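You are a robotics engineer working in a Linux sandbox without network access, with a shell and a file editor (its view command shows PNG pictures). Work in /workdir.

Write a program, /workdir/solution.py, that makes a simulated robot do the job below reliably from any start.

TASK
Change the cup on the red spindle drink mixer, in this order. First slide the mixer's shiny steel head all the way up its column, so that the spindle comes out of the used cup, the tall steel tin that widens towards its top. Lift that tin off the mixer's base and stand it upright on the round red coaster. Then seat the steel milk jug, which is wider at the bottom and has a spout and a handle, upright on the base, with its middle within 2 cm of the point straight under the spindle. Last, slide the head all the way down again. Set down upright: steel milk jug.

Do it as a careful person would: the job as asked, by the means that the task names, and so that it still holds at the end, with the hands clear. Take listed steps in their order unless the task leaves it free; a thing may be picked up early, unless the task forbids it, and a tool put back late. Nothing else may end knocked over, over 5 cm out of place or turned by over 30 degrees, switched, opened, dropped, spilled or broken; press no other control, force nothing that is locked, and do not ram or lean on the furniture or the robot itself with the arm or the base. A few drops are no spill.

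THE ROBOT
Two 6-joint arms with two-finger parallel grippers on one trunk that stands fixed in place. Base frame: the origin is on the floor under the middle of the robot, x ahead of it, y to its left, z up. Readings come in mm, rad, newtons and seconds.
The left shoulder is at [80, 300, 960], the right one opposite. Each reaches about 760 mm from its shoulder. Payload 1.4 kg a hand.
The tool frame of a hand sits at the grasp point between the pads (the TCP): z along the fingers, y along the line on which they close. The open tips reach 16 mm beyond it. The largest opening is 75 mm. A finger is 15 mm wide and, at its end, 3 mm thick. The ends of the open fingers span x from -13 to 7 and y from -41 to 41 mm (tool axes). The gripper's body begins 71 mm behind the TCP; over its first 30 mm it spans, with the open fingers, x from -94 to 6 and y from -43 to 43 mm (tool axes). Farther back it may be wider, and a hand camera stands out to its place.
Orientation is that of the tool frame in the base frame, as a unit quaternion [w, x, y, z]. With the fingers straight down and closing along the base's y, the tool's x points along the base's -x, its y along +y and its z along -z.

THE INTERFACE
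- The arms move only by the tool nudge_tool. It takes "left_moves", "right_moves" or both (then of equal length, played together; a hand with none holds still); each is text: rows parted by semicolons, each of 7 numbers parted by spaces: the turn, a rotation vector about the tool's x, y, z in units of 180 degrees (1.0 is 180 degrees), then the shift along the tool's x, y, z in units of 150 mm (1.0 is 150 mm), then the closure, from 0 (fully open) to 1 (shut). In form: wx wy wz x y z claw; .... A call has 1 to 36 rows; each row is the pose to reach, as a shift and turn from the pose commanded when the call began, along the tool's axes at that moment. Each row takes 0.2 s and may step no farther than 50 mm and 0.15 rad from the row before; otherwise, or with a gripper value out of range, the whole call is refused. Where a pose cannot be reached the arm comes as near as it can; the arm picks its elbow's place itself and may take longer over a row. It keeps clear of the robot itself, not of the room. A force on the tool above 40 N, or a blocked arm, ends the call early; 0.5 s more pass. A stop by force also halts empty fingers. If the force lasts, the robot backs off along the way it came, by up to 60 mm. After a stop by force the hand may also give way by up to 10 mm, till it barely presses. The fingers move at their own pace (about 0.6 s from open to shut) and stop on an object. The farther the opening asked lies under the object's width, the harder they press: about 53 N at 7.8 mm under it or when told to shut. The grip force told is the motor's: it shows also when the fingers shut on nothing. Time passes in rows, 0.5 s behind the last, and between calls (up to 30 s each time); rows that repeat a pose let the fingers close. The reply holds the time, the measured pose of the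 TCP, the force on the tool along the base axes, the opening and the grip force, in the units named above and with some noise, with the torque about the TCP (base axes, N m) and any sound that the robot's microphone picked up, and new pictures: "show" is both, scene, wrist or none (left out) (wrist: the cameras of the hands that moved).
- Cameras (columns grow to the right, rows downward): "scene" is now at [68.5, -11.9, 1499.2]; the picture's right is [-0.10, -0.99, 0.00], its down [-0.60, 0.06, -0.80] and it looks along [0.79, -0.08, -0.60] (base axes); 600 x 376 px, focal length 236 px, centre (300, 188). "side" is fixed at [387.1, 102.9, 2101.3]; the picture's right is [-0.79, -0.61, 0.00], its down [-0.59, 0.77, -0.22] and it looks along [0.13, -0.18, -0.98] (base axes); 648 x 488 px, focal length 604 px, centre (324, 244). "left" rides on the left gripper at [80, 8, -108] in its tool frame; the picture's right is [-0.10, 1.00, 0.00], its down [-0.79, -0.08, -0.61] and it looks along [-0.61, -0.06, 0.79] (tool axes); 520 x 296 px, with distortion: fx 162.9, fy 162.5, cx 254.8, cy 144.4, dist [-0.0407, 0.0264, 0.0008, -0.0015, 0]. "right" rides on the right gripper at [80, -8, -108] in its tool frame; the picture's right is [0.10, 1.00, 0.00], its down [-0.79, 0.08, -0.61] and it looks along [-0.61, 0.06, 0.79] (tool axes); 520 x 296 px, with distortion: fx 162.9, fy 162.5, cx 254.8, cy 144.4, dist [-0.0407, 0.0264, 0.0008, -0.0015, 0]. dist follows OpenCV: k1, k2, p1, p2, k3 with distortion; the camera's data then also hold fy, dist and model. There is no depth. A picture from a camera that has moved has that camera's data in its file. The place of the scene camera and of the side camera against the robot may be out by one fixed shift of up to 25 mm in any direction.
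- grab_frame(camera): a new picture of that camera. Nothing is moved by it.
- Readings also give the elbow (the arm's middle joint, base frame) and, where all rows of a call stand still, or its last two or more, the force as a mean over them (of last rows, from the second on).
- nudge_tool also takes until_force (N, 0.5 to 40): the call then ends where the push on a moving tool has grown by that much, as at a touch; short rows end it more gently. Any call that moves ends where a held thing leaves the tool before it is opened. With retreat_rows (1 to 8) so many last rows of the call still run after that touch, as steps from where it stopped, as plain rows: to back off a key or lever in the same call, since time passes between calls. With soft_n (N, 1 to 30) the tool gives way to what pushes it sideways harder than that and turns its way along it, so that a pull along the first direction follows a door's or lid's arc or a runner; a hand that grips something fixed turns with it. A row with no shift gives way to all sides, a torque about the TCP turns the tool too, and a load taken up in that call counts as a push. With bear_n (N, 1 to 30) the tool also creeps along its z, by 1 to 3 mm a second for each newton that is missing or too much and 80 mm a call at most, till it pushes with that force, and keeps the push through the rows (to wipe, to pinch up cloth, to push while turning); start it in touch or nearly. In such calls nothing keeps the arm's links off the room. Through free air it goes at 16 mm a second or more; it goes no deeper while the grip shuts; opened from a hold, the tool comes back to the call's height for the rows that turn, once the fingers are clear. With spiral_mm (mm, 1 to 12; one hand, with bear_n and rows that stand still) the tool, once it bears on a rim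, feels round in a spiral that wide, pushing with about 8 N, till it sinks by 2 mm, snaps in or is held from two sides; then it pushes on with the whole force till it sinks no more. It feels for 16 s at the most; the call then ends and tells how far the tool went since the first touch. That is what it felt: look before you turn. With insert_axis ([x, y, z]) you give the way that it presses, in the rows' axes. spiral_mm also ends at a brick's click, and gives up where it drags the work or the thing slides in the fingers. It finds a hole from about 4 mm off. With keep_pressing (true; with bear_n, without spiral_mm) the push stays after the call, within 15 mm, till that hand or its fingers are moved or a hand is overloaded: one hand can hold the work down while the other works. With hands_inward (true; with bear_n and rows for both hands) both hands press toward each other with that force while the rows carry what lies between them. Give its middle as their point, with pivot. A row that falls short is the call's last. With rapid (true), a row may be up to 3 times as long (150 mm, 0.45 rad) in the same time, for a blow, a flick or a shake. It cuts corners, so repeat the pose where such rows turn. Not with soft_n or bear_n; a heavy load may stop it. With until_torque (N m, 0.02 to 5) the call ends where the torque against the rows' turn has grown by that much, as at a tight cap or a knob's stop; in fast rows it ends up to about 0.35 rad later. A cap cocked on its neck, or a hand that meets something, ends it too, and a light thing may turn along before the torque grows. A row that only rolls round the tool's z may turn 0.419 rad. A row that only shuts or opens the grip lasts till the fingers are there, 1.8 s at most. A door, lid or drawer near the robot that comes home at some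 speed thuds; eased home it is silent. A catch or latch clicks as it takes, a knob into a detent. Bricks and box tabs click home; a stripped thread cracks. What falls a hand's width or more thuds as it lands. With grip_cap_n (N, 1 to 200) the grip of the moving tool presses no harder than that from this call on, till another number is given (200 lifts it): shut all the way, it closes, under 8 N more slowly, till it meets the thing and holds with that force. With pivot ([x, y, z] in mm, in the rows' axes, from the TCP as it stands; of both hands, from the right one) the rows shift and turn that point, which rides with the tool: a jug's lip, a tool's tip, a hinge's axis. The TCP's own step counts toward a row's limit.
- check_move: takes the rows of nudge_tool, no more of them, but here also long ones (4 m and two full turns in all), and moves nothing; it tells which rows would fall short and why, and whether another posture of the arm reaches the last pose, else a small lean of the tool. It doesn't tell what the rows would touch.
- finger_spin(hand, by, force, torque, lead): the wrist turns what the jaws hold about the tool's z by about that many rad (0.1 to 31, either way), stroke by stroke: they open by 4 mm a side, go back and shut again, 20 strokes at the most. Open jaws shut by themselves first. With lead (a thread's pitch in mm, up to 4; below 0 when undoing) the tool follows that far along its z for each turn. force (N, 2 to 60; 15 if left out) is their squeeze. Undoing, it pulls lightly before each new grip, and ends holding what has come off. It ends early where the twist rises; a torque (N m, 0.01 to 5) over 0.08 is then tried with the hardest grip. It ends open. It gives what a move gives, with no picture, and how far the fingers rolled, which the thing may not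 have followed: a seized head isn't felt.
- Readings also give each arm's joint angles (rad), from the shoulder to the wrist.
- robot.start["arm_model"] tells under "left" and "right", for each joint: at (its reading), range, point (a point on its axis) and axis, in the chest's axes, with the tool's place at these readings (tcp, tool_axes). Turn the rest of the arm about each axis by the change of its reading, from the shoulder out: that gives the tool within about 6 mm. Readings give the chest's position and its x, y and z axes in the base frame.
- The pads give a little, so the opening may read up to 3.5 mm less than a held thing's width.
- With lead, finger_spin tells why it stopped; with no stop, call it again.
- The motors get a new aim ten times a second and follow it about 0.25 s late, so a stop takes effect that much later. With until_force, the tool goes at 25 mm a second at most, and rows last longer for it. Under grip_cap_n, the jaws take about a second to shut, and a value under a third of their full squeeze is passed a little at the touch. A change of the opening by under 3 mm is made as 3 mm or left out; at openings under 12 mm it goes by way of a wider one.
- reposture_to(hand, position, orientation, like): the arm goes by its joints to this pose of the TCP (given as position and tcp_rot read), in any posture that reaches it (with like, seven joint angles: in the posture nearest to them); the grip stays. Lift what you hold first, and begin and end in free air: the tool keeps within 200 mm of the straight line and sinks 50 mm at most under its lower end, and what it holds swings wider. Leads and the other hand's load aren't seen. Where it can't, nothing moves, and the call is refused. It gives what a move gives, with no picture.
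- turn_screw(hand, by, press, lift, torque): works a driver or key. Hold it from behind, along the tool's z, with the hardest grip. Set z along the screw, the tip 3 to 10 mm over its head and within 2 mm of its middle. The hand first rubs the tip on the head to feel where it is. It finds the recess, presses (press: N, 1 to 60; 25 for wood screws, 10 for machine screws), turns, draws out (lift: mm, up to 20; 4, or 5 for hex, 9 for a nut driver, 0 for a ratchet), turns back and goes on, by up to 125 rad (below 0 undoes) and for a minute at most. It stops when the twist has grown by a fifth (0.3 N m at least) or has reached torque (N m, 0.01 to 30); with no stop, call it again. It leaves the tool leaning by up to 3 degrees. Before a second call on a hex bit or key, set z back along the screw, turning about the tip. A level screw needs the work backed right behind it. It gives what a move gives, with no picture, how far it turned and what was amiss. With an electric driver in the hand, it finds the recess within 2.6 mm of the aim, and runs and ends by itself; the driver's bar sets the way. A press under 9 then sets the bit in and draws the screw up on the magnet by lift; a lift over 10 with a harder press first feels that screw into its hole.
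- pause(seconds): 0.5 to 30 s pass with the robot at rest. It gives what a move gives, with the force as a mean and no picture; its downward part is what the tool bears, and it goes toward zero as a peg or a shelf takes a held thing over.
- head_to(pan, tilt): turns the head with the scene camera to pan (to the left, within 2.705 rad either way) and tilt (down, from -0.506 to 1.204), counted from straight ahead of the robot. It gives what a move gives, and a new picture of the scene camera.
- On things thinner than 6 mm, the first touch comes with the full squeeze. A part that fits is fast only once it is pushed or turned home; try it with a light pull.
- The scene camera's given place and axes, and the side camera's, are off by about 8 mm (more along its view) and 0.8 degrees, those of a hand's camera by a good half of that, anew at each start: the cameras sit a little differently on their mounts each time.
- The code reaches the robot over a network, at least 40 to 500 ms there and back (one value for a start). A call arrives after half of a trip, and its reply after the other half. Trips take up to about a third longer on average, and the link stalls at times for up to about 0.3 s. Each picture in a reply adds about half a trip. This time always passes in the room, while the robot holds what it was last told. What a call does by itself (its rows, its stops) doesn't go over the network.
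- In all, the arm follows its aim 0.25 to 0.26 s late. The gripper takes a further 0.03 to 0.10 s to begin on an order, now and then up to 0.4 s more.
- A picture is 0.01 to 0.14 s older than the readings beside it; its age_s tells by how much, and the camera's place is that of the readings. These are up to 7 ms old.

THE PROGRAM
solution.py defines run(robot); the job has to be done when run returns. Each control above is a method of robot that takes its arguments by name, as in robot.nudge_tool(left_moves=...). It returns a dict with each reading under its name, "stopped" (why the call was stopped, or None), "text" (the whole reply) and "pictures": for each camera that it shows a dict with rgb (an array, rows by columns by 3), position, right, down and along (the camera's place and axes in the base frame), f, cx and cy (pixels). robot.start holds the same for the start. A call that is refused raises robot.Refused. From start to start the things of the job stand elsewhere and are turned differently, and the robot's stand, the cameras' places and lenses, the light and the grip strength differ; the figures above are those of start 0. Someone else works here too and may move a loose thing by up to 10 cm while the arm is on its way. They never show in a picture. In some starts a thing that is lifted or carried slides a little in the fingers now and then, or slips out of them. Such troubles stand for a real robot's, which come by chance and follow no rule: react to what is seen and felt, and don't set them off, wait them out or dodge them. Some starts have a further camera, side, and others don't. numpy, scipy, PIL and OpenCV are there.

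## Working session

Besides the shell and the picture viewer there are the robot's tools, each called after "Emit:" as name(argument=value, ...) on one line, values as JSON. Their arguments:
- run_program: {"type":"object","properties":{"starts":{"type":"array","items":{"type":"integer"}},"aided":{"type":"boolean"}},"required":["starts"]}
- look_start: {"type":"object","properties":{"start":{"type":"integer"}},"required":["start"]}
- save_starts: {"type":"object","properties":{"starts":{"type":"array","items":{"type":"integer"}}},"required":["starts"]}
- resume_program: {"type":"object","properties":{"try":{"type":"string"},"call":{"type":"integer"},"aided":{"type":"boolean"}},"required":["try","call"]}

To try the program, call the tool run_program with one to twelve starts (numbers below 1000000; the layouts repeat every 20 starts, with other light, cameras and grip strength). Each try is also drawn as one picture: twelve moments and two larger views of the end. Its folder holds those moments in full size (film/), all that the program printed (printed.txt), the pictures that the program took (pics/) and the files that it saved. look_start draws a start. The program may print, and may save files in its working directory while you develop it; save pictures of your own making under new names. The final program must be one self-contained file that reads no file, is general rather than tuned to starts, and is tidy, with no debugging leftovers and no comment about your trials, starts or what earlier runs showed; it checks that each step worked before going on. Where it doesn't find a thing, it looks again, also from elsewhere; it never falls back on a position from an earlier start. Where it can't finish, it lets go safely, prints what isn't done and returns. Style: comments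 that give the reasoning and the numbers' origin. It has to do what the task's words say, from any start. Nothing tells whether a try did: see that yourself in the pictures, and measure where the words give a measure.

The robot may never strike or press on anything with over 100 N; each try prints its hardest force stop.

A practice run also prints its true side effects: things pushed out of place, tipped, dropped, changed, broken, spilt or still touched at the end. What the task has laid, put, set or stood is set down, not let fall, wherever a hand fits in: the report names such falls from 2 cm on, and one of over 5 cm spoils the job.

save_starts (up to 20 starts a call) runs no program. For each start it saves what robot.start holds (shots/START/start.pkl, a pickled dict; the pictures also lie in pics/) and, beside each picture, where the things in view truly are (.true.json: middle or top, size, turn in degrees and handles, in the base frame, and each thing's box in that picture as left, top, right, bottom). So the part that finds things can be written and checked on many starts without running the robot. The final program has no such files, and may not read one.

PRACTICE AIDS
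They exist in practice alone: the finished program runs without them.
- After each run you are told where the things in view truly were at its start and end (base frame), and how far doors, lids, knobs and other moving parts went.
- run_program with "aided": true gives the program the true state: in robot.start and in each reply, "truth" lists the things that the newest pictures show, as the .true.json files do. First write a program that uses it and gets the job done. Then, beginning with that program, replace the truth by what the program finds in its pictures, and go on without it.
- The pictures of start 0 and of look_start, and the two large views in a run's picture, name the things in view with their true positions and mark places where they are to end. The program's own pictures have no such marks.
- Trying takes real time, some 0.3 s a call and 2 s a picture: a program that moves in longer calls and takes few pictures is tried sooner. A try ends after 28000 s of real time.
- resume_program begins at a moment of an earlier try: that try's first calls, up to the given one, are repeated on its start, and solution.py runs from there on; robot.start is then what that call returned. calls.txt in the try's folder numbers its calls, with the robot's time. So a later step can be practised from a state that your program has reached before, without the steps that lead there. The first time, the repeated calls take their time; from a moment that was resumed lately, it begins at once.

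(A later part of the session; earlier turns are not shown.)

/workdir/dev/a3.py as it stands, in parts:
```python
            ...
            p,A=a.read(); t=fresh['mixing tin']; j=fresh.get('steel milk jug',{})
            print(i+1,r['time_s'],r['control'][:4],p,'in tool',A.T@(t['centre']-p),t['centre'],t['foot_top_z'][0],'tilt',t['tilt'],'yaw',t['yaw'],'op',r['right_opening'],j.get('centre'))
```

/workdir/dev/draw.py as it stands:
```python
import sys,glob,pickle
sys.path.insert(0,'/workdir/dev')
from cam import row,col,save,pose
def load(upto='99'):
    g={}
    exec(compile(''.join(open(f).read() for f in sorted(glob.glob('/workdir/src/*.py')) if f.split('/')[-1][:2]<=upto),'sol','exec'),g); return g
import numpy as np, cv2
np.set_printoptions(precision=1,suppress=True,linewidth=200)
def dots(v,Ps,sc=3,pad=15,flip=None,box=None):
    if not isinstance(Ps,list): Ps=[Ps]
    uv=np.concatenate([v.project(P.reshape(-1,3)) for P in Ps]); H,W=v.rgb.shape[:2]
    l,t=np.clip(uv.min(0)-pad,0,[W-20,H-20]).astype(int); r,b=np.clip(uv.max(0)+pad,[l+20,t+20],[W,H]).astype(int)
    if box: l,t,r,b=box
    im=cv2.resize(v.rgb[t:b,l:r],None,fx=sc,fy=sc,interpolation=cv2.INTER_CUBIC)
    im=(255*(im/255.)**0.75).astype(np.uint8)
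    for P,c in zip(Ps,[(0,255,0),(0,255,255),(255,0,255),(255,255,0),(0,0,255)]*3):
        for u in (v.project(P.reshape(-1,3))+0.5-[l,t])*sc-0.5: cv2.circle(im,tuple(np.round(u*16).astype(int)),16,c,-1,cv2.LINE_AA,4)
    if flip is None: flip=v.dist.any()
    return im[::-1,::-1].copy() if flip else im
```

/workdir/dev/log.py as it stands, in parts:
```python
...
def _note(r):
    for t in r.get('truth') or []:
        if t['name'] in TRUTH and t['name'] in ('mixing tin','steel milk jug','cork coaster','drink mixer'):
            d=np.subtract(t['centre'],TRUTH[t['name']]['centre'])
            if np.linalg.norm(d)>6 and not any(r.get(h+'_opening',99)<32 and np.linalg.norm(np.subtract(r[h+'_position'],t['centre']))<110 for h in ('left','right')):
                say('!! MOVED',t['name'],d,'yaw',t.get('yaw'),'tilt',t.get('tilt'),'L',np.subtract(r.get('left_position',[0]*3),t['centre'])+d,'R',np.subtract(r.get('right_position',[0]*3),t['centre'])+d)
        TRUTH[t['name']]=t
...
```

Emit:
run_program(starts=[72,73,74,75,76,77,78,79,80,81,82,83], aided=true)

```text
start 72: the program ran to its end; ended at 490 s after 187 calls; force stops 0; side effects: none; picture: runs/018_start72/film.png
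truly, at the start (base frame, mm): mixer head middle [634.0, -190.0, 1215.0], slid to -0.0 (shut 0.0, open 120.0); mixing tin middle [620.0, -190.0, 985.0], turned 0.0 degrees; cork coaster middle [472.0, 216.0, 902.0], turned -17.0 degrees; steel milk jug middle [547.0, -28.0, 955.0], turned 0.0 degrees; drink mixer base top [620.0, -190.0, 920.0], turned -90.0 degrees; mixer spindle middle [620.0, -190.0, 1038.0], turned to 0.0 degrees (shut 0.0, open 360.0); drink mixer middle [655.0, -190.0, 1116.0], turned -90.0 degrees; rocks glass middle [730.0, 210.0, 943.0], turned 0.0 degrees
truly, at the end (base frame, mm): mixer head middle [634.0, -190.0, 1215.0], slid to -0.0 (shut 0.0, open 120.0); mixing tin middle [471.0, 210.0, 970.0], turned 54.0 degrees; cork coaster middle [472.0, 216.0, 902.0], turned -17.0 degrees; steel milk jug middle [624.0, -190.0, 975.0], turned -43.0 degrees; drink mixer base top [620.0, -190.0, 920.0], turned -90.0 degrees; mixer spindle middle [620.0, -190.0, 1038.0], turned to 0.0 degrees (shut 0.0, open 360.0)
truly, parts that move: mixer head slides from 0 (shut) to 120 (open) mm: -0 at the start, -0 to 120 on the way, -0 at the end; mixer spindle turns from 0 (shut) to 360 (open) degrees: 0 at the start, 0 to 0 on the way, 0 at the end; mixer speed knob turns from 0 (shut) to 120 (open) degrees: 0 at the start, 0 to 0 on the way, 0 at the end; garnish drawer slides from 0 (shut) to 400 (open) mm: 0 at the start, 0 to 0 on the way, 0 at the end; press ram slides from 0 (shut) to 75 (open) mm: -0 at the start, -0 to -0 on the way, -0 at the end
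Trouble: the right hand's camera doesn't show the jug where it stood.
Trouble: from close by, the jug isn't under the spindle.
Done.

start 73: the program ran to its end; ended at 343 s after 155 calls; force stops 0; side effects: none; picture: runs/018_start73/film.png
truly, at the start (base frame, mm): mixer head middle [684.0, -290.0, 1215.0], slid to -0.0 (shut 0.0, open 120.0); mixing tin middle [670.0, -290.0, 985.0], turned 0.0 degrees; cork coaster middle [535.0, 203.0, 902.0], turned 24.0 degrees; steel milk jug middle [641.0, -43.0, 955.0], turned 0.0 degrees; drink mixer base top [670.0, -290.0, 920.0], turned -90.0 degrees; mixer spindle middle [670.0, -290.0, 1038.0], turned to 0.0 degrees (shut 0.0, open 360.0); drink mixer middle [705.0, -290.0, 1116.0], turned -90.0 degrees; mixer speed knob middle [760.0, -345.0, 933.0], turned to 0.0 degrees (shut 0.0, open 120.0); garnish drawer middle [692.0, -76.0, 751.0], slid to 0.0 (shut 0.0, open 400.0); rocks glass middle [800.0, 330.0, 943.0], turned 0.0 degrees; rocks glass middle [780.0, 110.0, 943.0], turned 0.0 degrees; lime half middle [795.0, -100.0, 926.0], turned 0.0 degrees
truly, at the end (base frame, mm): mixer head middle [684.0, -290.0, 1215.0], slid to -0.0 (shut 0.0, open 120.0); mixing tin middle [532.0, 198.0, 970.0], turned 61.0 degrees; cork coaster middle [535.0, 203.0, 902.0], turned 24.0 degrees; steel milk jug middle [678.0, -299.0, 975.0], turned -47.0 degrees; drink mixer base top [670.0, -290.0, 920.0], turned -90.0 degrees; mixer spindle middle [670.0, -290.0, 1038.0], turned to 0.0 degrees (shut 0.0, open 360.0)
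truly, parts that move: mixer head slides from 0 (shut) to 120 (open) mm: -0 at the start, -0 to 120 on the way, -0 at the end; mixer spindle turns from 0 (shut) to 360 (open) degrees: 0 at the start, 0 to 0 on the way, 0 at the end; mixer speed knob turns from 0 (shut) to 120 (open) degrees: 0 at the start, 0 to 0 on the way, 0 at the end; garnish drawer slides from 0 (shut) to 400 (open) mm: 0 at the start, 0 to 0 on the way, 0 at the end; press ram slides from 0 (shut) to 75 (open) mm: -0 at the start, -0 to -0 on the way, -0 at the end
Done.

start 74: the program ran to its end; ended at 606 s after 163 calls; force stops 0; side effects: none; picture: runs/018_start74/film.png
truly, at the start (base frame, mm): mixer head middle [734.0, -190.0, 1215.0], slid to -0.0 (shut 0.0, open 120.0); mixing tin middle [720.0, -190.0, 985.0], turned 0.0 degrees; cork coaster middle [607.0, 223.0, 902.0], turned -49.0 degrees; steel milk jug middle [584.0, 67.0, 955.0], turned 0.0 degrees; drink mixer base top [720.0, -190.0, 920.0], turned -90.0 degrees; mixer spindle middle [720.0, -190.0, 1038.0], turned to 0.0 degrees (shut 0.0, open 360.0); drink mixer middle [755.0, -190.0, 1116.0], turned -90.0 degrees; rocks glass middle [830.0, 210.0, 943.0], turned 0.0 degrees
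truly, at the end (base frame, mm): mixer head middle [734.0, -190.0, 1335.0], slid to 119.7 (shut 0.0, open 120.0); mixing tin middle [617.0, 221.0, 970.0], turned 28.0 degrees; cork coaster middle [607.0, 223.0, 902.0], turned -49.0 degrees; steel milk jug middle [614.0, -184.0, 968.0], turned -20.0 degrees; drink mixer base top [720.0, -190.0, 920.0], turned -90.0 degrees; mixer spindle middle [720.0, -190.0, 1157.0], turned to -0.0 degrees (shut 0.0, open 360.0)
truly, parts that move: mixer head slides from 0 (shut) to 120 (open) mm: -0 at the start, -0 to 120 on the way, 119.7 at the end; mixer spindle turns from 0 (shut) to 360 (open) degrees: 0 at the start, 0 to 0 on the way, -0 at the end; mixer speed knob turns from 0 (shut) to 120 (open) degrees: 0 at the start, 0 to 0 on the way, 0 at the end; garnish drawer slides from 0 (shut) to 400 (open) mm: 0 at the start, 0 to 0 on the way, 0 at the end; press ram slides from 0 (shut) to 75 (open) mm: -0 at the start, -0 to -0 on the way, -0 at the end
Trouble: no arm has a clear way for the jug.
Trouble: no arm has a clear way for the jug.
Trouble: no arm has a clear way for the jug.
Trouble: no arm has a clear way for the jug.
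Trouble: no arm has a clear way for the jug.
Trouble: no arm has a clear way for the jug.
Trouble: no arm has a clear way for the jug.
Trouble: no arm has a clear way for the jug.
Trouble: no arm has a clear way for the jug.
Trouble: no arm has a clear way for the jug.
Trouble: no arm has a clear way for the jug.
Trouble: no arm has a clear way for the jug.
Trouble: no arm has a clear way for the jug.
Trouble: no arm has a clear way for the jug.
Not done: seat the jug under the spindle; slide the head down.

start 75: the program ran to its end; ended at 427 s after 170 calls; force stops 0; side effects: none; picture: runs/018_start75/film.png
truly, at the start (base frame, mm): mixer head middle [684.0, -190.0, 1215.0], slid to -0.0 (shut 0.0, open 120.0); mixing tin middle [670.0, -190.0, 985.0], turned 0.0 degrees; cork coaster middle [550.0, 237.0, 902.0], turned -57.0 degrees; steel milk jug middle [615.0, 71.0, 955.0], turned 0.0 degrees; drink mixer base top [670.0, -190.0, 920.0], turned -90.0 degrees; mixer spindle middle [670.0, -190.0, 1038.0], turned to 0.0 degrees (shut 0.0, open 360.0); mixer speed knob middle [760.0, -245.0, 933.0], turned to 0.0 degrees (shut 0.0, open 120.0); drink mixer middle [705.0, -190.0, 1116.0], turned -90.0 degrees; rocks glass middle [780.0, 210.0, 943.0], turned 0.0 degrees; garnish drawer middle [692.0, 24.0, 751.0], slid to 0.0 (shut 0.0, open 400.0); rocks glass middle [800.0, 430.0, 943.0], turned 0.0 degrees
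truly, at the end (base frame, mm): mixer head middle [684.0, -190.0, 1215.0], slid to -0.0 (shut 0.0, open 120.0); mixing tin middle [559.0, 232.0, 970.0], turned 49.0 degrees; cork coaster middle [550.0, 237.0, 902.0], turned -57.0 degrees; steel milk jug middle [677.0, -199.0, 975.0], turned -61.0 degrees; drink mixer base top [670.0, -190.0, 920.0], turned -90.0 degrees; mixer spindle middle [670.0, -190.0, 1038.0], turned to 0.0 degrees (shut 0.0, open 360.0)
truly, parts that move: mixer head slides from 0 (shut) to 120 (open) mm: -0 at the start, -0 to 120 on the way, -0 at the end; mixer spindle turns from 0 (shut) to 360 (open) degrees: 0 at the start, 0 to 0 on the way, 0 at the end; mixer speed knob turns from 0 (shut) to 120 (open) degrees: 0 at the start, 0 to 0 on the way, 0 at the end; garnish drawer slides from 0 (shut) to 400 (open) mm: 0 at the start, 0 to 0 on the way, 0 at the end; press ram slides from 0 (shut) to 75 (open) mm: -0 at the start, -0 to -0 on the way, -0 at the end
Trouble: the hand's camera doesn't show the tin where it should stand.
Done.

start 76: the program ran to its end; ended at 476 s after 207 calls; force stops 0; side effects: none; picture: runs/018_start76/film.png
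truly, at the start (base frame, mm): mixer head middle [734.0, -240.0, 1215.0], slid to -0.0 (shut 0.0, open 120.0); mixing tin middle [720.0, -240.0, 985.0], turned 0.0 degrees; cork coaster middle [588.0, 240.0, 902.0], turned 40.0 degrees; steel milk jug middle [619.0, 11.0, 955.0], turned 0.0 degrees; drink mixer base top [720.0, -240.0, 920.0], turned -90.0 degrees; mixer spindle middle [720.0, -240.0, 1038.0], turned to 0.0 degrees (shut 0.0, open 360.0); mixer speed knob middle [810.0, -295.0, 933.0], turned to 0.0 degrees (shut 0.0, open 120.0); drink mixer middle [755.0, -240.0, 1116.0], turned -90.0 degrees
truly, at the end (base frame, mm): mixer head middle [734.0, -240.0, 1215.0], slid to -0.0 (shut 0.0, open 120.0); mixing tin middle [583.0, 251.0, 970.0], turned 69.0 degrees; cork coaster middle [588.0, 240.0, 902.0], turned 40.0 degrees; steel milk jug middle [724.0, -251.0, 975.0], turned -57.0 degrees; drink mixer base top [720.0, -240.0, 920.0], turned -90.0 degrees
truly, parts that move: mixer head slides from 0 (shut) to 120 (open) mm: -0 at the start, -0 to 120 on the way, -0 at the end; mixer spindle turns from 0 (shut) to 360 (open) degrees: 0 at the start, 0 to 0 on the way, -0 at the end; mixer speed knob turns from 0 (shut) to 120 (open) degrees: 0 at the start, 0 to 0 on the way, 0 at the end; garnish drawer slides from 0 (shut) to 400 (open) mm: 0 at the start, 0 to 0 on the way, 0 at the end; press ram slides from 0 (shut) to 75 (open) mm: -0 at the start, -0 to -0 on the way, -0 at the end
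Done.

start 77: the program ran to its end; ended at 327 s after 137 calls; force stops 0; side effects: none; picture: runs/018_start77/film.png
truly, at the start (base frame, mm): mixer head middle [634.0, -190.0, 1215.0], slid to -0.0 (shut 0.0, open 120.0); mixing tin middle [620.0, -190.0, 985.0], turned 0.0 degrees; cork coaster middle [518.0, 156.0, 902.0], turned 23.0 degrees; steel milk jug middle [601.0, -30.0, 955.0], turned 0.0 degrees; drink mixer base top [620.0, -190.0, 920.0], turned -90.0 degrees; mixer spindle middle [620.0, -190.0, 1038.0], turned to 0.0 degrees (shut 0.0, open 360.0); mixer speed knob middle [710.0, -245.0, 933.0], turned to 0.0 degrees (shut 0.0, open 120.0); drink mixer middle [655.0, -190.0, 1116.0], turned -90.0 degrees; rocks glass middle [730.0, 210.0, 943.0], turned 0.0 degrees
truly, at the end (base frame, mm): mixer head middle [634.0, -190.0, 1215.0], slid to -0.0 (shut 0.0, open 120.0); mixing tin middle [521.0, 159.0, 970.0], turned 20.0 degrees; cork coaster middle [518.0, 156.0, 902.0], turned 23.0 degrees; steel milk jug middle [630.0, -202.0, 975.0], turned -69.0 degrees; drink mixer base top [620.0, -190.0, 920.0], turned -90.0 degrees; mixer spindle middle [620.0, -190.0, 1038.0], turned to -0.0 degrees (shut 0.0, open 360.0); drink mixer middle [655.0, -190.0, 1116.0], turned -90.0 degrees
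truly, parts that move: mixer head slides from 0 (shut) to 120 (open) mm: -0 at the start, -0 to 120 on the way, -0 at the end; mixer spindle turns from 0 (shut) to 360 (open) degrees: 0 at the start, 0 to 0 on the way, -0 at the end; mixer speed knob turns from 0 (shut) to 120 (open) degrees: 0 at the start, 0 to 0 on the way, 0 at the end; garnish drawer slides from 0 (shut) to 400 (open) mm: 0 at the start, 0 to 0 on the way, 0 at the end; press ram slides from 0 (shut) to 75 (open) mm: -0 at the start, -0 to -0 on the way, -0 at the end
Trouble: the right hand's camera doesn't show the tin where it stood.
Done.

start 78: the program ran to its end; ended at 476 s after 210 calls; force stops 0; side effects: none; picture: runs/018_start78/film.png
truly, at the start (base frame, mm): mixer head middle [734.0, -240.0, 1215.0], slid to -0.0 (shut 0.0, open 120.0); mixing tin middle [720.0, -240.0, 985.0], turned 0.0 degrees; cork coaster middle [681.0, 168.0, 902.0], turned 32.0 degrees; steel milk jug middle [624.0, -14.0, 955.0], turned 0.0 degrees; drink mixer base top [720.0, -240.0, 920.0], turned -90.0 degrees; mixer spindle middle [720.0, -240.0, 1038.0], turned to 0.0 degrees (shut 0.0, open 360.0); drink mixer middle [755.0, -240.0, 1116.0], turned -90.0 degrees
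truly, at the end (base frame, mm): mixer head middle [734.0, -240.0, 1215.0], slid to -0.0 (shut 0.0, open 120.0); mixing tin middle [684.0, 167.0, 970.0], turned 84.0 degrees; cork coaster middle [681.0, 168.0, 902.0], turned 32.0 degrees; steel milk jug middle [728.0, -252.0, 975.0], turned -64.0 degrees; drink mixer base top [720.0, -240.0, 920.0], turned -90.0 degrees; mixer spindle middle [720.0, -240.0, 1038.0], turned to 33.7 degrees (shut 0.0, open 360.0)
truly, parts that move: mixer head slides from 0 (shut) to 120 (open) mm: -0 at the start, -0 to 120 on the way, -0 at the end; mixer spindle turns from 0 (shut) to 360 (open) degrees: 0 at the start, -4.5 to 33.9 on the way, 33.7 at the end; mixer speed knob turns from 0 (shut) to 120 (open) degrees: 0 at the start, 0 to 0 on the way, 0 at the end; garnish drawer slides from 0 (shut) to 400 (open) mm: 0 at the start, 0 to 0 on the way, 0 at the end; press ram slides from 0 (shut) to 75 (open) mm: -0 at the start, -0 to -0 on the way, -0 at the end; ice crusher crank turns from 0 (shut) to 360 (open) degrees: -0 at the start, -0 to -0 on the way, -0 at the end
Done.

start 79: the program ran to its end; ended at 530 s after 171 calls; force stops 0; side effects: none; picture: runs/018_start79/film.png
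truly, at the start (base frame, mm): mixer head middle [684.0, -190.0, 1215.0], slid to -0.0 (shut 0.0, open 120.0); mixing tin middle [670.0, -190.0, 985.0], turned 0.0 degrees; cork coaster middle [522.0, 323.0, 902.0], turned 78.0 degrees; steel milk jug middle [622.0, 95.0, 955.0], turned 0.0 degrees; drink mixer base top [670.0, -190.0, 920.0], turned -90.0 degrees; mixer spindle middle [670.0, -190.0, 1038.0], turned to 0.0 degrees (shut 0.0, open 360.0); mixer speed knob middle [760.0, -245.0, 933.0], turned to 0.0 degrees (shut 0.0, open 120.0); drink mixer middle [705.0, -190.0, 1116.0], turned -90.0 degrees; rocks glass middle [780.0, 210.0, 943.0], turned 0.0 degrees; garnish drawer middle [692.0, 24.0, 751.0], slid to 0.0 (shut 0.0, open 400.0); rocks glass middle [800.0, 430.0, 943.0], turned 0.0 degrees
truly, at the end (base frame, mm): mixer head middle [684.0, -190.0, 1334.0], slid to 119.5 (shut 0.0, open 120.0); mixing tin middle [526.0, 323.0, 970.0], turned 7.0 degrees; cork coaster middle [522.0, 323.0, 902.0], turned 78.0 degrees; steel milk jug middle [685.0, -206.0, 975.0], turned -57.0 degrees; drink mixer base top [670.0, -190.0, 920.0], turned -90.0 degrees; mixer spindle middle [670.0, -190.0, 1157.0], turned to -0.0 degrees (shut 0.0, open 360.0)
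truly, parts that move: mixer head slides from 0 (shut) to 120 (open) mm: -0 at the start, -0 to 120 on the way, 119.5 at the end; mixer spindle turns from 0 (shut) to 360 (open) degrees: 0 at the start, 0 to 0 on the way, -0 at the end; mixer speed knob turns from 0 (shut) to 120 (open) degrees: 0 at the start, 0 to 0 on the way, 0 at the end; garnish drawer slides from 0 (shut) to 400 (open) mm: 0 at the start, 0 to 0 on the way, 0 at the end; press ram slides from 0 (shut) to 75 (open) mm: -0 at the start, -0 to -0 on the way, -0 at the end
Trouble: no arm has a clear way for the jug.
Trouble: no arm has a clear way for the jug.
Trouble: no arm has a clear way for the jug.
Trouble: no arm has a clear way for the jug.
Trouble: no arm has a clear way for the jug.
Trouble: no arm has a clear way for the jug.
Trouble: no arm has a clear way for the jug.
Trouble: no arm has a clear way for the jug.
Trouble: no arm has a clear way for the jug.
Trouble: no arm has a clear way for the jug.
Trouble: no arm has a clear way for the jug.
Trouble: no arm has a clear way for the jug.
Trouble: no arm has a clear way for the jug.
Trouble: no arm has a clear way for the jug.
Trouble: no arm has a clear way for the jug.
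Trouble: no arm has a clear way for the jug.
Not done: seat the jug under the spindle; slide the head down.

start 80: the program ran to its end; ended at 462 s after 171 calls; force stops 0; side effects: none; picture: runs/018_start80/film.png
truly, at the start (base frame, mm): mixer head middle [684.0, -140.0, 1215.0], slid to -0.0 (shut 0.0, open 120.0); mixing tin middle [670.0, -140.0, 985.0], turned 0.0 degrees; cork coaster middle [617.0, 191.0, 902.0], turned 111.0 degrees; steel milk jug middle [534.0, 72.0, 955.0], turned 0.0 degrees; drink mixer base top [670.0, -140.0, 920.0], turned -90.0 degrees; mixer spindle middle [670.0, -140.0, 1038.0], turned to 0.0 degrees (shut 0.0, open 360.0); mixer speed knob middle [760.0, -195.0, 933.0], turned to 0.0 degrees (shut 0.0, open 120.0); rocks glass middle [780.0, 260.0, 943.0], turned 0.0 degrees; garnish drawer middle [692.0, 74.0, 751.0], slid to 0.0 (shut 0.0, open 400.0); drink mixer middle [705.0, -140.0, 1116.0], turned -90.0 degrees; lime half middle [795.0, 125.0, 926.0], turned 0.0 degrees; rocks glass middle [800.0, 480.0, 943.0], turned 0.0 degrees
truly, at the end (base frame, mm): mixer head middle [684.0, -140.0, 1215.0], slid to -0.0 (shut 0.0, open 120.0); mixing tin middle [627.0, 188.0, 970.0], turned 37.0 degrees; cork coaster middle [617.0, 191.0, 902.0], turned 111.0 degrees; steel milk jug middle [673.0, -151.0, 975.0], turned -68.0 degrees; drink mixer base top [670.0, -140.0, 920.0], turned -90.0 degrees; mixer spindle middle [670.0, -140.0, 1038.0], turned to 0.0 degrees (shut 0.0, open 360.0)
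truly, parts that move: mixer head slides from 0 (shut) to 120 (open) mm: -0 at the start, -0 to 120 on the way, -0 at the end; mixer spindle turns from 0 (shut) to 360 (open) degrees: 0 at the start, 0 to 0 on the way, 0 at the end; mixer speed knob turns from 0 (shut) to 120 (open) degrees: 0 at the start, 0 to 0 on the way, 0 at the end; garnish drawer slides from 0 (shut) to 400 (open) mm: 0 at the start, 0 to 0 on the way, 0 at the end; press ram slides from 0 (shut) to 75 (open) mm: -0 at the start, -0 to -0 on the way, -0 at the end
Done.

start 81: the program ran to its end; ended at 544 s after 183 calls; force stops 0; side effects: none; picture: runs/018_start81/film.png
truly, at the start (base frame, mm): mixer head middle [684.0, -190.0, 1215.0], slid to -0.0 (shut 0.0, open 120.0); mixing tin middle [670.0, -190.0, 985.0], turned 0.0 degrees; cork coaster middle [673.0, 238.0, 902.0], turned -86.0 degrees; steel milk jug middle [531.0, 51.0, 955.0], turned 0.0 degrees; drink mixer base top [670.0, -190.0, 920.0], turned -90.0 degrees; mixer spindle middle [670.0, -190.0, 1038.0], turned to 0.0 degrees (shut 0.0, open 360.0); drink mixer middle [705.0, -190.0, 1116.0], turned -90.0 degrees; rocks glass middle [780.0, 210.0, 943.0], turned 0.0 degrees; garnish drawer middle [692.0, 24.0, 751.0], slid to 0.0 (shut 0.0, open 400.0); rocks glass middle [800.0, 430.0, 943.0], turned 0.0 degrees
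truly, at the end (base frame, mm): mixer head middle [684.0, -190.0, 1215.0], slid to -0.0 (shut 0.0, open 120.0); mixing tin middle [680.0, 249.0, 970.0], turned 21.0 degrees; cork coaster middle [673.0, 238.0, 902.0], turned -86.0 degrees; steel milk jug middle [684.0, -197.0, 975.0], turned -53.0 degrees; drink mixer base top [670.0, -190.0, 920.0], turned -90.0 degrees; mixer spindle middle [670.0, -190.0, 1038.0], turned to -0.0 degrees (shut 0.0, open 360.0)
truly, parts that move: mixer head slides from 0 (shut) to 120 (open) mm: -0 at the start, -0 to 120 on the way, -0 at the end; mixer spindle turns from 0 (shut) to 360 (open) degrees: 0 at the start, 0 to 0 on the way, -0 at the end; garnish drawer slides from 0 (shut) to 400 (open) mm: 0 at the start, 0 to 0 on the way, 0 at the end; mixer speed knob turns from 0 (shut) to 120 (open) degrees: 0 at the start, 0 to 0 on the way, 0 at the end; press ram slides from 0 (shut) to 75 (open) mm: -0 at the start, -0 to -0 on the way, -0 at the end; ice crusher crank turns from 0 (shut) to 360 (open) degrees: -0 at the start, -0 to -0 on the way, -0 at the end
Trouble: the right hand's camera doesn't show the jug where it stood.
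Done.

start 82: the program ran to its end; ended at 328 s after 129 calls; force stops 0; side effects: none; picture: runs/018_start82/film.png
truly, at the start (base frame, mm): mixer head middle [634.0, -190.0, 1215.0], slid to -0.0 (shut 0.0, open 120.0); mixing tin middle [620.0, -190.0, 985.0], turned 0.0 degrees; cork coaster middle [493.0, 143.0, 902.0], turned 9.0 degrees; steel milk jug middle [551.0, 13.0, 955.0], turned 0.0 degrees; drink mixer base top [620.0, -190.0, 920.0], turned -90.0 degrees; mixer spindle middle [620.0, -190.0, 1038.0], turned to 0.0 degrees (shut 0.0, open 360.0); drink mixer middle [655.0, -190.0, 1116.0], turned -90.0 degrees; rocks glass middle [730.0, 210.0, 943.0], turned 0.0 degrees
truly, at the end (base frame, mm): mixer head middle [634.0, -190.0, 1215.0], slid to -0.0 (shut 0.0, open 120.0); mixing tin middle [493.0, 141.0, 970.0], turned 34.0 degrees; cork coaster middle [493.0, 143.0, 902.0], turned 9.0 degrees; steel milk jug middle [632.0, -196.0, 975.0], turned -40.0 degrees; drink mixer base top [620.0, -190.0, 920.0], turned -90.0 degrees; mixer spindle middle [620.0, -190.0, 1038.0], turned to -0.0 degrees (shut 0.0, open 360.0)
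truly, parts that move: mixer head slides from 0 (shut) to 120 (open) mm: -0 at the start, -0 to 120 on the way, -0 at the end; mixer spindle turns from 0 (shut) to 360 (open) degrees: 0 at the start, 0 to 0 on the way, -0 at the end; garnish drawer slides from 0 (shut) to 400 (open) mm: 0 at the start, 0 to 0 on the way, 0 at the end; mixer speed knob turns from 0 (shut) to 120 (open) degrees: 0 at the start, 0 to 0 on the way, 0 at the end; press ram slides from 0 (shut) to 75 (open) mm: -0 at the start, -0 to -0 on the way, -0 at the end
Done.

start 83: the program ran to its end; ended at 566 s after 189 calls; force stops 0; side effects: none; picture: runs/018_start83/film.png
truly, at the start (base frame, mm): mixer head middle [684.0, -240.0, 1215.0], slid to -0.0 (shut 0.0, open 120.0); mixing tin middle [670.0, -240.0, 985.0], turned 0.0 degrees; cork coaster middle [535.0, 252.0, 902.0], turned -80.0 degrees; steel milk jug middle [594.0, 44.0, 955.0], turned 0.0 degrees; drink mixer base top [670.0, -240.0, 920.0], turned -90.0 degrees; mixer spindle middle [670.0, -240.0, 1038.0], turned to 0.0 degrees (shut 0.0, open 360.0); mixer speed knob middle [760.0, -295.0, 933.0], turned to 0.0 degrees (shut 0.0, open 120.0); drink mixer middle [705.0, -240.0, 1116.0], turned -90.0 degrees; rocks glass middle [780.0, 160.0, 943.0], turned 0.0 degrees; rocks glass middle [800.0, 380.0, 943.0], turned 0.0 degrees; garnish drawer middle [692.0, -26.0, 751.0], slid to 0.0 (shut 0.0, open 400.0)
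truly, at the end (base frame, mm): mixer head middle [684.0, -240.0, 1335.0], slid to 119.9 (shut 0.0, open 120.0); mixing tin middle [527.0, 252.0, 970.0], turned 26.0 degrees; cork coaster middle [535.0, 252.0, 902.0], turned -80.0 degrees; steel milk jug middle [678.0, -258.0, 975.0], turned -77.0 degrees; drink mixer base top [670.0, -240.0, 920.0], turned -90.0 degrees; mixer spindle middle [670.0, -240.0, 1158.0], turned to 15.1 degrees (shut 0.0, open 360.0)
truly, parts that move: mixer head slides from 0 (shut) to 120 (open) mm: -0 at the start, -0 to 120 on the way, 119.9 at the end; mixer spindle turns from 0 (shut) to 360 (open) degrees: 0 at the start, 0 to 58.7 on the way, 15.1 at the end; mixer speed knob turns from 0 (shut) to 120 (open) degrees: 0 at the start, 0 to 0 on the way, 0 at the end; garnish drawer slides from 0 (shut) to 400 (open) mm: 0 at the start, 0 to 0 on the way, 0 at the end; press ram slides from 0 (shut) to 75 (open) mm: -0 at the start, -0 to -0 on the way, -0 at the end
Trouble: no arm has a clear way for the jug.
Trouble: no arm has a clear way for the jug.
Trouble: no arm has a clear way for the jug.
Trouble: no arm has a clear way for the jug.
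Trouble: no arm has a clear way for the jug.
Trouble: no arm has a clear way for the jug.
Trouble: no arm has a clear way for the jug.
Trouble: no arm has a clear way for the jug.
Trouble: no arm has a clear way for the jug.
Trouble: no arm has a clear way for the jug.
Trouble: no arm has a clear way for the jug.
Trouble: no arm has a clear way for the jug.
Trouble: no arm has a clear way for the jug.
Trouble: no arm has a clear way for the jug.
Trouble: no arm has a clear way for the jug.
Not done: seat the jug under the spindle; slide the head down.
```

```bash
cd /workdir; for s in 74 79 83; do echo == $s; awk '/PLAN jug/{p=1} p' runs/018_start$s/dbg.txt | grep -vE 'disp' | sed -E 's/ +/ /g; s/\[ /[/g; s/bend \[[^]]*\]//; s/trim \[[^]]*\]//' | cut -c1-150 | awk '/no arm/{print; exit} {print}' | tail -22; done
```

```text
== 74
333.2 116 PLAN jug right -1 25 20.0 [589.4 -198.6 900. ] 20.0
357.8 118 find jug 30 [567.5 63. 900. ] yaw -3 0.30 err [-4.9 4.6 0. ] T[568. 67. 900.] tilt 0 yaw 0.0
357.8 118 align right shift [36.5 11.6 -4.5]  true shift [35.5 3.6 -4.5]
362.4 121 align right shift [36.8 11.2 -2.9]  true shift [35.8 3.2 -2.9]
362.4 121 hover foot [523.6 68. 966.6] op 74.7  T[568. 67. 900.] tilt 0 yaw 0.0
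369.5 125 grip 0 8.0 56.9 T[617. 221. 905.] tilt 0 yaw 28.0 T[591.9 81.2 895. ] tilt 13 yaw -19.0
373.6 128 check_hold foot [571.4 70.1 917.5] op 7.4  T[591. 77.5 907. ] tilt 13 yaw -20.0
373.6 129 HANG [4.9 0.3 0.7 0.1 -7.8 -34. ]  handle -14 T[591. 77.5 907. ] tilt 13 yaw -20.0
379.6 130 check_hold foot [583.8 -26. 920.4] op 7.4  T[595.1 -18.3 912. ] tilt 14 yaw -21.0
383.8 132 check_hold foot [584.5 -129.6 921.7] op 7.4  T[597.1 -122.3 913. ] tilt 14 yaw -21.0
387.5 134 check_hold foot [587.2 -188.9 924.8] op 7.4  T[600.1 -180.3 917. ] tilt 14 yaw -21.0
388.6 136 HANG [3.8 0.4 0.7 0. -8. -41. ]  handle -22 T[600.1 -180.3 917. ] tilt 14 yaw -21.0
396.1 139 check_hold foot [585. -190.1 911.7] op 7.4  T[598. -183.5 903. ] tilt 15 yaw -20.0
396.1 139 AIM [585. -190. 900.] true goal [720. -190. 920.]
397.2 140 check_hold foot [583.5 -190.4 906.3] op 7.4  T[597. -183.5 897. ] tilt 14 yaw -20.0
398.2 141 check_hold foot [583.8 -190.5 903.7] op 7.4  T[597. -183.5 895. ] tilt 15 yaw -20.0
399.3 142 check_hold foot [586.8 -190.3 903.9] op 7.4  T[599. -183.5 894. ] tilt 16 yaw -20.0
402.0 144 grip 28.0 28.5 0.0 T[617. 221. 905.] tilt 0 yaw 28.0 T[599. -179.5 895. ] tilt 15 yaw -20.0
404.7 145 let_go foot [532.3 -211.1 947.4] op 28.5  T[599. -178.5 896. ] tilt 15 yaw -20.0
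406.6 147 find jug 45 [602.7 -181.9 900. ] yaw 59 0.19 err [-0.6 5.3 4. ] T[599. -178.5 896. ] tilt 15 yaw -20.0
411.7 150 SURVEY frame [4.4 -8.6 0. ] yaw 0.0 lift 120 tin [617.7 215.4] e[-3.7 3. ] jug [602.7 -181.9] e[-0.6 5.3] coaster [610.5 216. ] e[-0.9 1.6] 
411.7 150 !! TROUBLE in plan no arm has a clear way for the jug
== 79
283.8 126 check_hold foot [610.8 97.4 915.7] op 7.3  T[612.1 94.9 912. ] tilt 4 yaw -7.0
283.8 127 HANG [2.3 0.1 -3.6 -0.2 -2. -26. ]  handle 4 T[612.1 94.9 912. ] tilt 4 yaw -7.0
291.1 129 check_hold foot [609.8 4.2 918.9] op 7.0  T[611.7 2.7 914. ] tilt 4 yaw -17.0
296.8 131 check_hold foot [654.4 -99.5 939.9] op 7.0  T[654.1 -99.3 934. ] tilt 3 yaw -47.0
300.9 133 check_hold foot [659.4 -185.4 939.9] op 7.0  T[658.1 -186.3 934. ] tilt 4 yaw -47.0
302.0 135 HANG [3.1 0.2 -3.3 -0.4 -0.6 -17. ]  handle -27 T[658.1 -186.3 934. ] tilt 4 yaw -47.0
311.3 139 check_hold foot [662.3 -187.3 931.5] op 7.0  T[664.1 -190.3 926. ] tilt 5 yaw -47.0
311.3 139 AIM [662.3 -187.7 920. ] true goal [670. -190. 920.]
312.3 140 check_hold foot [662.7 -186.1 931.4] op 7.0  T[665.1 -190.3 925. ] tilt 5 yaw -47.0
313.3 141 check_hold foot [662.5 -187.1 926.8] op 7.0  T[664.1 -190.3 921. ] tilt 5 yaw -47.0
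314.3 142 check_hold foot [663.6 -186.4 924.8] op 7.0  T[665.1 -190.3 919. ] tilt 5 yaw -47.0
315.3 143 check_hold foot [667.5 -185.1 924.6] op 7.0  T[668.1 -189.3 918. ] tilt 6 yaw -47.0
316.4 144 check_hold foot [669.8 -184.1 924.9] op 7.0  T[670.1 -189.3 917. ] tilt 7 yaw -47.0
319.0 146 grip 28.0 28.0 0.0 T[526. 323. 905.] tilt 0 yaw 7.0 T[676.3 -192.6 920. ] tilt 0 yaw -57.0
321.7 147 let_go foot [614.5 -171.2 965.1] op 28.0  T[676.3 -192.6 920. ] tilt 0 yaw -57.0
323.7 149 align right shift [9. -6.7 -3.5]  true shift [9.9 2.6 -3.5]
323.7 149 find jug 45 [676.7 -182.3 920. ] yaw -52 0.40 err [-0.5 1. 0. ] T[676.3 -192.6 920. ] tilt 0 yaw -57.0
329.5 152 SURVEY frame [0.9 9.3 0. ] yaw 0.2 lift 120 tin [525.3 328.3] e[-1.6 -3.9] jug [676.7 -182.3] e[-0.5 1. ] coaster [522. 331.] e[-0.9 -1.3] j
329.5 152 PLAN jug right -1 20 -20.0 None -10.0
344.2 154 align right shift [8.8 -9.8 -1.1]  true shift [9.7 -0.5 -1.1]
344.2 154 find jug 45 [678.7 -180.8 920. ] yaw -59 0.30 err [1.5 2.5 0. ] T[676.3 -192.6 920. ] tilt 0 yaw -57.0
344.2 154 !! TROUBLE in plan no arm has a clear way for the jug
== 83
322.1 143 check_hold foot [662.2 -235.7 929. ] op 5.8  T[673. -237.6 927. ] tilt 5 yaw -64.0
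322.1 143 AIM [664.5 -234.1 920. ] true goal [670. -240. 920.]
323.1 144 check_hold foot [661.8 -235.1 927.3] op 5.8  T[673. -236.6 925. ] tilt 5 yaw -64.0
324.1 145 check_hold foot [659.7 -233. 922.2] op 5.8  T[670.7 -234.7 920. ] tilt 5 yaw -63.0
325.1 146 check_hold foot [660.3 -233.1 919.8] op 5.8  T[671.7 -234.7 918. ] tilt 5 yaw -63.0
326.1 147 check_hold foot [662. -232.3 920.2] op 5.8  T[672.7 -233.7 918. ] tilt 6 yaw -63.0
328.8 149 grip 28.0 27.4 0.2 T[527. 252. 905.] tilt 0 yaw 26.0 T[674.4 -242.4 920. ] tilt 0 yaw -77.0
331.4 150 let_go foot [600.4 -235. 960.7] op 27.7  T[674.4 -242.4 920. ] tilt 0 yaw -77.0
333.2 152 align right shift [29.3 -5.3 -1.9]  true shift [17.9 4.4 -1.9]
333.2 152 find jug 45 [663.1 -230. 920. ] yaw -68 0.35 err [0.1 2.7 0. ] T[674.4 -242.4 920. ] tilt 0 yaw -77.0
338.8 155 SURVEY frame [-11.4 9.7 0. ] yaw 0.2 lift 103 tin [519. 259.6] e[3.4 -2.1] jug [663.1 -230. ] e[0.1 2.7] coaster [523. 260.] e[-0.6 -1.7] ju
344.3 157 align right shift [31. -3.2 -2.3]  true shift [19.6 6.5 -2.3]
344.3 157 find jug 45 [663.6 -230. 920. ] yaw -70 0.41 err [0.6 2.7 0. ] T[674.4 -242.4 920. ] tilt 0 yaw -77.0
349.7 159 align right shift [28.4 -12.4 -1.6]  true shift [17. -2.7 -2.5]
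359.0 165 grip 0 10.8 51.9 T[527. 252. 905.] tilt 0 yaw 26.0 T[674.4 -242.4 920. ] tilt 0 yaw -77.0
367.9 167 stroke z 1322.1 113.1 mixer [670. -240. 920.] 0 -90.0
375.8 168 stroke z 1329.3 120.0 mixer [670. -240. 920.] 0 -90.0
383.7 169 stroke z 1329.5 120.0 mixer [670. -240. 920.] 0 -90.0
386.4 171 grip 45 45.2 0.1 T[527. 252. 905.] tilt 0 yaw 26.0 T[674.4 -242.4 920. ] tilt 0 yaw -77.0
388.6 172 SLID True 120 119.9
395.1 175 SURVEY frame [-11.4 9.7 0. ] yaw 0.2 lift 120 tin [519. 259.6] e[3.4 -2.1] jug [663.6 -230. ] e[0.6 2.7] coaster [523. 260.] e[-0.6 -1.7] ju
395.1 175 !! TROUBLE in plan no arm has a clear way for the jug
```

```bash
cd /workdir; python3 dev/g2.py 018 | sed -E 's/ +/ /g' | grep -v stop; grep -h END runs/018_*/dbg.txt | sed -E 's/ +/ /g'
```

```text
jug
8_start72 r -1 25 0.0 goal [ 2.1 0.2 -6.2 0.9 -5.3 -38. ] [11.5 1.8] 1 [-8.1 1.2] [-14.4 6.1]
8_start72 r -1 25 0.0 goal [ 2.2 1.1 -4.4 0.6 -4.6 -47. ] [10.4 2.2] 5 [-2.2 5. ] [-7.7 10.9]
8_start73 r -1 25 -10.0 goal [ 5.7 0.2 -2.9 0.3 -7.2 -32. ] [18.5 0.7] 11 [ 3.4 -2.1] [-3.3 2.2]
8_start75 r -1 25 -10.0 goal [ 1.5 0.2 -6.4 0.5 -4.8 -30. ] [10. 1.1] 5 [5.2 0.8] [-1.7 4.8]
8_start76 r -1 25 -10.0 goal [ 2.1 -0. -4. 0.6 -4.9 -35. ] [10.8 1.1] 5 [ 9.6 -4.7] [ 3. -0.1]
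8_start76 r -1 20 -20.0 goal [ 2.6 0.5 -3. 0.4 -3. -37. ] [7.9 1.2] 4 [ 1.2 -4.1] [-5.2 0.6]
8_start77 r -1 25 0.0 goal [ 3.4 0.2 -2.2 0.2 -7.5 -45. ] [16.7 0.6] 8 [10. -2.8] [4.3 2.9]
8_start78 r -1 25 -10.0 goal [ 2.9 -0.2 -2. -0.2 -3.4 -39. ] [ 9. -0.6] 7 [ 9.7 -6. ] [ 3.5 -1. ]
8_start78 r -1 20 -20.0 goal [ 4.8 0.2 -1.4 0.1 -1.8 -39. ] [8. 0.4] 4 [ 6.3 -2.5] [0.1 2.6]
8_start79 r -1 20 0.0 goal [ 3.1 0.2 -3.3 -0.4 -0.6 -17. ] [ 4.2 -0.5] 4 [14. -4.9] [ 6.3 -2.6]
8_start80 r -1 25 0.0 goal [ -1.1 0.6 -4.7 0.6 -5.9 -31. ] [9.4 1.7] 6 [ 3.9 -0.3] [-3. 3.8]
8_start81 r -1 25 -10.0 goal [ 2.9 0. -3.4 0.4 -5.7 -37. ] [13. 0.7] 5 [9.8 1.6] [3.3 6.5]
8_start82 r -1 25 0.0 goal [ 0.7 0.5 0.8 0.3 0.3 -30. ] [0.2 1. ] 2 [6.6 0.3] [-0.3 4.3]
8_start83 r -1 25 -10.0 goal [ 3.5 -0.2 -1.6 -0.1 -3.5 -37. ] [ 9.7 -0.4] 8 [11.2 -6.5] [ 4.7 -1.6]
tin
8_start80 l -1 25 -10.0 goal [-7. 2.8 -0.5 1. -2.5 0. ] [-1.7 4.9] 4 [9.7 0.8] [10.4 -1.2]
8_start73 l 1 45 -10.0 goal [ 6. -1.2 -1. 0.2 0. 0. ] [ 6. -0.8] 0 [-0.4 -3.2] [-2.1 -5.4]
8_start74 l 1 25 -10.0 goal [ 5. -1. -3.5 -0.2 -4. 0. ] [13.5 -1.4] 6 [11.4 -1.7] [10.2 -0.2]
8_start75 l 1 35 -10.0 goal [-1. 0. 0. -1. 0.5 0. ] [-2.1 -2.1] 2 [ 9.3 -3.5] [ 9.7 -3.4]
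8_start76 l 1 25 -10.0 goal [-2. -3. -6.5 -0.2 -6. 0. ] [10.7 -3.4] 6 [-8.1 12.1] [-6.8 10. ]
8_start78 l 1 35 0.0 goal [ 3.5 1. -1. 1. -2.5 0. ] [8.8 3.1] 3 [ 3.8 -1.6] [ 3. -1.]
8_start79 l 1 45 0.0 goal [13. 4. -5.5 1. -2. 0. ] [17.3 6.1] 1 [4.9 1.3] [4. 0.]
8_start81 l 1 25 -10.0 goal [ 1. -3.8 -1.5 0.2 -11.5 0. ] [25.3 -3.4] 10 [5.5 8.7] [ 5. 12.]
8_start83 l 1 25 -10.0 goal [ 4.5 -0.8 -9. 0.5 -3. 0. ] [10.9 0.3] 3 [-7.6 0.4] [-7.9 -1.4]
8_start72 r -1 25 50.0 goal [-3. 5. -2.5 1.5 -8. 0. ] [13.9 8.2] 5 [-8.3 -7.8] [-5.2 -3.1]
8_start77 r -1 25 40.0 goal [ 5. 1.2 -2.5 1.2 -1. 0. ] [7.1 3.7] 0 [5.1 2.6] [4.2 0.4]
8_start82 r -1 35 40.0 goal [ 2. -0.5 -3. -1.2 -4.5 0. ] [11.6 -3.1] 4 [ 2.1 -11.5] [-1.3 -1.5]
489.8 187 END tin [-1. -6.] jug axis [-7.7 10.9] box [4. 0.] worst 13.4 head -0.0 cpu 182
342.8 155 END tin [-3. -5.] jug axis [-2.9 2.7] box [ 8. -9.] worst 12.0 head -0.0 cpu 85
605.7 163 END tin [10. -2.] jug axis [-121. 11.5] box [-106. 6.] worst 121.6 head 119.7 cpu 357
427.1 170 END tin [ 9. -5.] jug axis [-0.8 5. ] box [ 7. -9.] worst 11.4 head -0.0 cpu 86
475.5 207 END tin [-5. 11.] jug axis [-4.7 2.4] box [ 4. -11.] worst 11.7 head -0.0 cpu 122
326.5 137 END tin [3. 3.] jug axis [4.3 2.9] box [ 10. -12.] worst 15.6 head -0.0 cpu 86
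476.0 210 END tin [ 3. -1.] jug axis [1. 2.4] box [ 8. -12.] worst 14.4 head -0.0 cpu 132
530.1 171 END tin [4. 0.] jug axis [ 6.3 -2.6] box [ 15. -16.] worst 21.9 head 119.5 cpu 278
461.6 171 END tin [10. -3.] jug axis [-3. 3.8] box [ 3. -11.] worst 11.4 head -0.0 cpu 113
544.0 183 END tin [ 7. 11.] jug axis [4.4 5.8] box [14. -7.] worst 15.7 head -0.0 cpu 167
327.5 129 END tin [ 0. -2.] jug axis [-0.3 4.3] box [12. -6.] worst 13.4 head -0.0 cpu 80
565.6 189 END tin [-8. 0.] jug axis [ 4.4 -2.4] box [ 8. -18.] worst 19.7 head 119.9 cpu 263
```

```bash
cd /workdir; cat > dev/g4.py <<'EOF'
from draw import *
for f in sorted(f for r in sys.argv[1:] for f in glob.glob(f'/workdir/runs/{r}_*/log.pkl')):
    L=pickle.load(open(f,'rb')); last=0; T={}
    for i,r in enumerate(L):
        for t in r.get('truth') or []: T[t['name']]=t
        s=T.get('mixer spindle')
        if s and abs(s['now']-last)>0.5:
            print(f[-15:-8],i+1,r['time_s'],'%.1f'%s['now'],'tcp-spindle',np.subtract(r['right_position'],s['centre'])*(1,1,0)+(0,0,r['right_position'][2]-920),'op',r['right_opening'],'jug',np.subtract(T['steel milk jug']['centre'],s['centre'])[:2],'tin',np.subtract(T['mixing tin']['centre'],s['centre'])[:2]); last=s['now']
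EOF
python3 dev/g4.py 018 016 | head -30; python3 - <<'EOF'
import pickle
L=pickle.load(open('/workdir/runs/018_start83/log.pkl','rb'))
for r in L[140:150]:
    for t in r.get('truth') or []:
        if t['name'] in('mixer spindle',): print(t); break
EOF
```

```text
start78 164 371.1 -1.1 tcp-spindle [ -8.3 -31.6 110.8] op 28.4 jug [ 12. -15.] tin [-36. 407.]
start78 165 372.1 -4.2 tcp-spindle [ -7.8 -31.3 110.5] op 28.4 jug [ 12. -15.] tin [-36. 407.]
start78 169 376.7 7.1 tcp-spindle [ -5.  -26.  110.4] op 8.2 jug [13. -6.] tin [-36. 407.]
start78 170 378.7 15.4 tcp-spindle [ -7.5 -27.8 113.2] op 6.6 jug [12. -9.] tin [-36. 407.]
start78 171 379.9 19.0 tcp-spindle [ -8.  -28.5 113.8] op 6.6 jug [ 12. -10.] tin [-36. 407.]
start78 172 381.1 33.9 tcp-spindle [  2.4 -48.2 137.8] op 6.6 jug [ 29. -34.] tin [-36. 407.]
start83 134 308.4 26.9 tcp-spindle [ -7.4 -23.4 129.2] op 5.8 jug [ 9. -6.] tin [-143.  492.]
start83 135 309.4 51.7 tcp-spindle [  0.9 -25.7 133. ] op 5.8 jug [ 19. -13.] tin [-143.  492.]
start83 137 311.6 52.3 tcp-spindle [  0.8 -24.6 132.5] op 5.8 jug [ 19. -13.] tin [-143.  492.]
start83 139 317.7 58.7 tcp-spindle [  1.7 -25.7 128.8] op 5.8 jug [ 21. -14.] tin [-143.  492.]
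start83 140 318.9 54.4 tcp-spindle [ -0.9 -25.  120.2] op 5.8 jug [ 17. -14.] tin [-143.  492.]
start83 141 320.0 45.7 tcp-spindle [ -4.2 -23.8 115.6] op 5.8 jug [ 12. -13.] tin [-143.  492.]
start83 142 321.1 40.9 tcp-spindle [ -5.1 -23.2 114.8] op 5.8 jug [ 11. -13.] tin [-143.  492.]
start83 143 322.1 36.7 tcp-spindle [ -5.7 -22.3 114.6] op 5.8 jug [ 10. -12.] tin [-143.  492.]
start83 144 323.1 34.3 tcp-spindle [ -6.1 -21.9 112.8] op 5.8 jug [ 10. -11.] tin [-143.  492.]
start83 145 324.1 26.5 tcp-spindle [ -7.5 -20.1 107.7] op 5.8 jug [ 8. -9.] tin [-143.  492.]
start83 146 325.1 25.8 tcp-spindle [ -7.1 -20.1 105.3] op 5.8 jug [ 9. -9.] tin [-143.  492.]
start83 147 326.1 22.0 tcp-spindle [ -6.7 -19.3 105.4] op 5.8 jug [10. -8.] tin [-143.  492.]
start83 148 327.1 22.7 tcp-spindle [ -7.1 -21.2 105.3] op 5.8 jug [10. -8.] tin [-143.  492.]
start83 149 328.8 21.4 tcp-spindle [ -9.8 -31.3 106.4] op 27.4 jug [  8. -18.] tin [-143.  492.]
start83 150 331.4 15.1 tcp-spindle [-67.1 -20.1 147.7] op 27.7 jug [  8. -18.] tin [-143.  492.]
{'name': 'mixer spindle', 'centre': [670.0, -240.0, 1149.0], 'moves': 'turns', 'axis': [0.0, 0.0, 1.0], 'pivot': [670.0, -240.0, 1211.0], 'now': 45.7, 'shut_open': [0.0, 360.0]}
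{'name': 'mixer spindle', 'centre': [670.0, -240.0, 1148.0], 'moves': 'turns', 'axis': [0.0, 0.0, 1.0], 'pivot': [670.0, -240.0, 1211.0], 'now': 40.9, 'shut_open': [0.0, 360.0]}
{'name': 'mixer spindle', 'centre': [670.0, -240.0, 1148.0], 'moves': 'turns', 'axis': [0.0, 0.0, 1.0], 'pivot': [670.0, -240.0, 1210.0], 'now': 36.7, 'shut_open': [0.0, 360.0]}
{'name': 'mixer spindle', 'centre': [670.0, -240.0, 1147.0], 'moves': 'turns', 'axis': [0.0, 0.0, 1.0], 'pivot': [670.0, -240.0, 1209.0], 'now': 34.3, 'shut_open': [0.0, 360.0]}
{'name': 'mixer spindle', 'centre': [670.0, -240.0, 1144.0], 'moves': 'turns', 'axis': [0.0, 0.0, 1.0], 'pivot': [670.0, -240.0, 1206.0], 'now': 26.5, 'shut_open': [0.0, 360.0]}
{'name': 'mixer spindle', 'centre': [670.0, -240.0, 1142.0], 'moves': 'turns', 'axis': [0.0, 0.0, 1.0], 'pivot': [670.0, -240.0, 1204.0], 'now': 25.8, 'shut_open': [0.0, 360.0]}
{'name': 'mixer spindle', 'centre': [670.0, -240.0, 1142.0], 'moves': 'turns', 'axis': [0.0, 0.0, 1.0], 'pivot': [670.0, -240.0, 1204.0], 'now': 22.0, 'shut_open': [0.0, 360.0]}
{'name': 'mixer spindle', 'centre': [670.0, -240.0, 1142.0], 'moves': 'turns', 'axis': [0.0, 0.0, 1.0], 'pivot': [670.0, -240.0, 1204.0], 'now': 22.7, 'shut_open': [0.0, 360.0]}
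{'name': 'mixer spindle', 'centre': [670.0, -240.0, 1142.0], 'moves': 'turns', 'axis': [0.0, 0.0, 1.0], 'pivot': [670.0, -240.0, 1204.0], 'now': 21.4, 'shut_open': [0.0, 360.0]}
{'name': 'mixer spindle', 'centre': [670.0, -240.0, 1142.0], 'moves': 'turns', 'axis': [0.0, 0.0, 1.0], 'pivot': [670.0, -240.0, 1204.0], 'now': 15.1, 'shut_open': [0.0, 360.0]}
```

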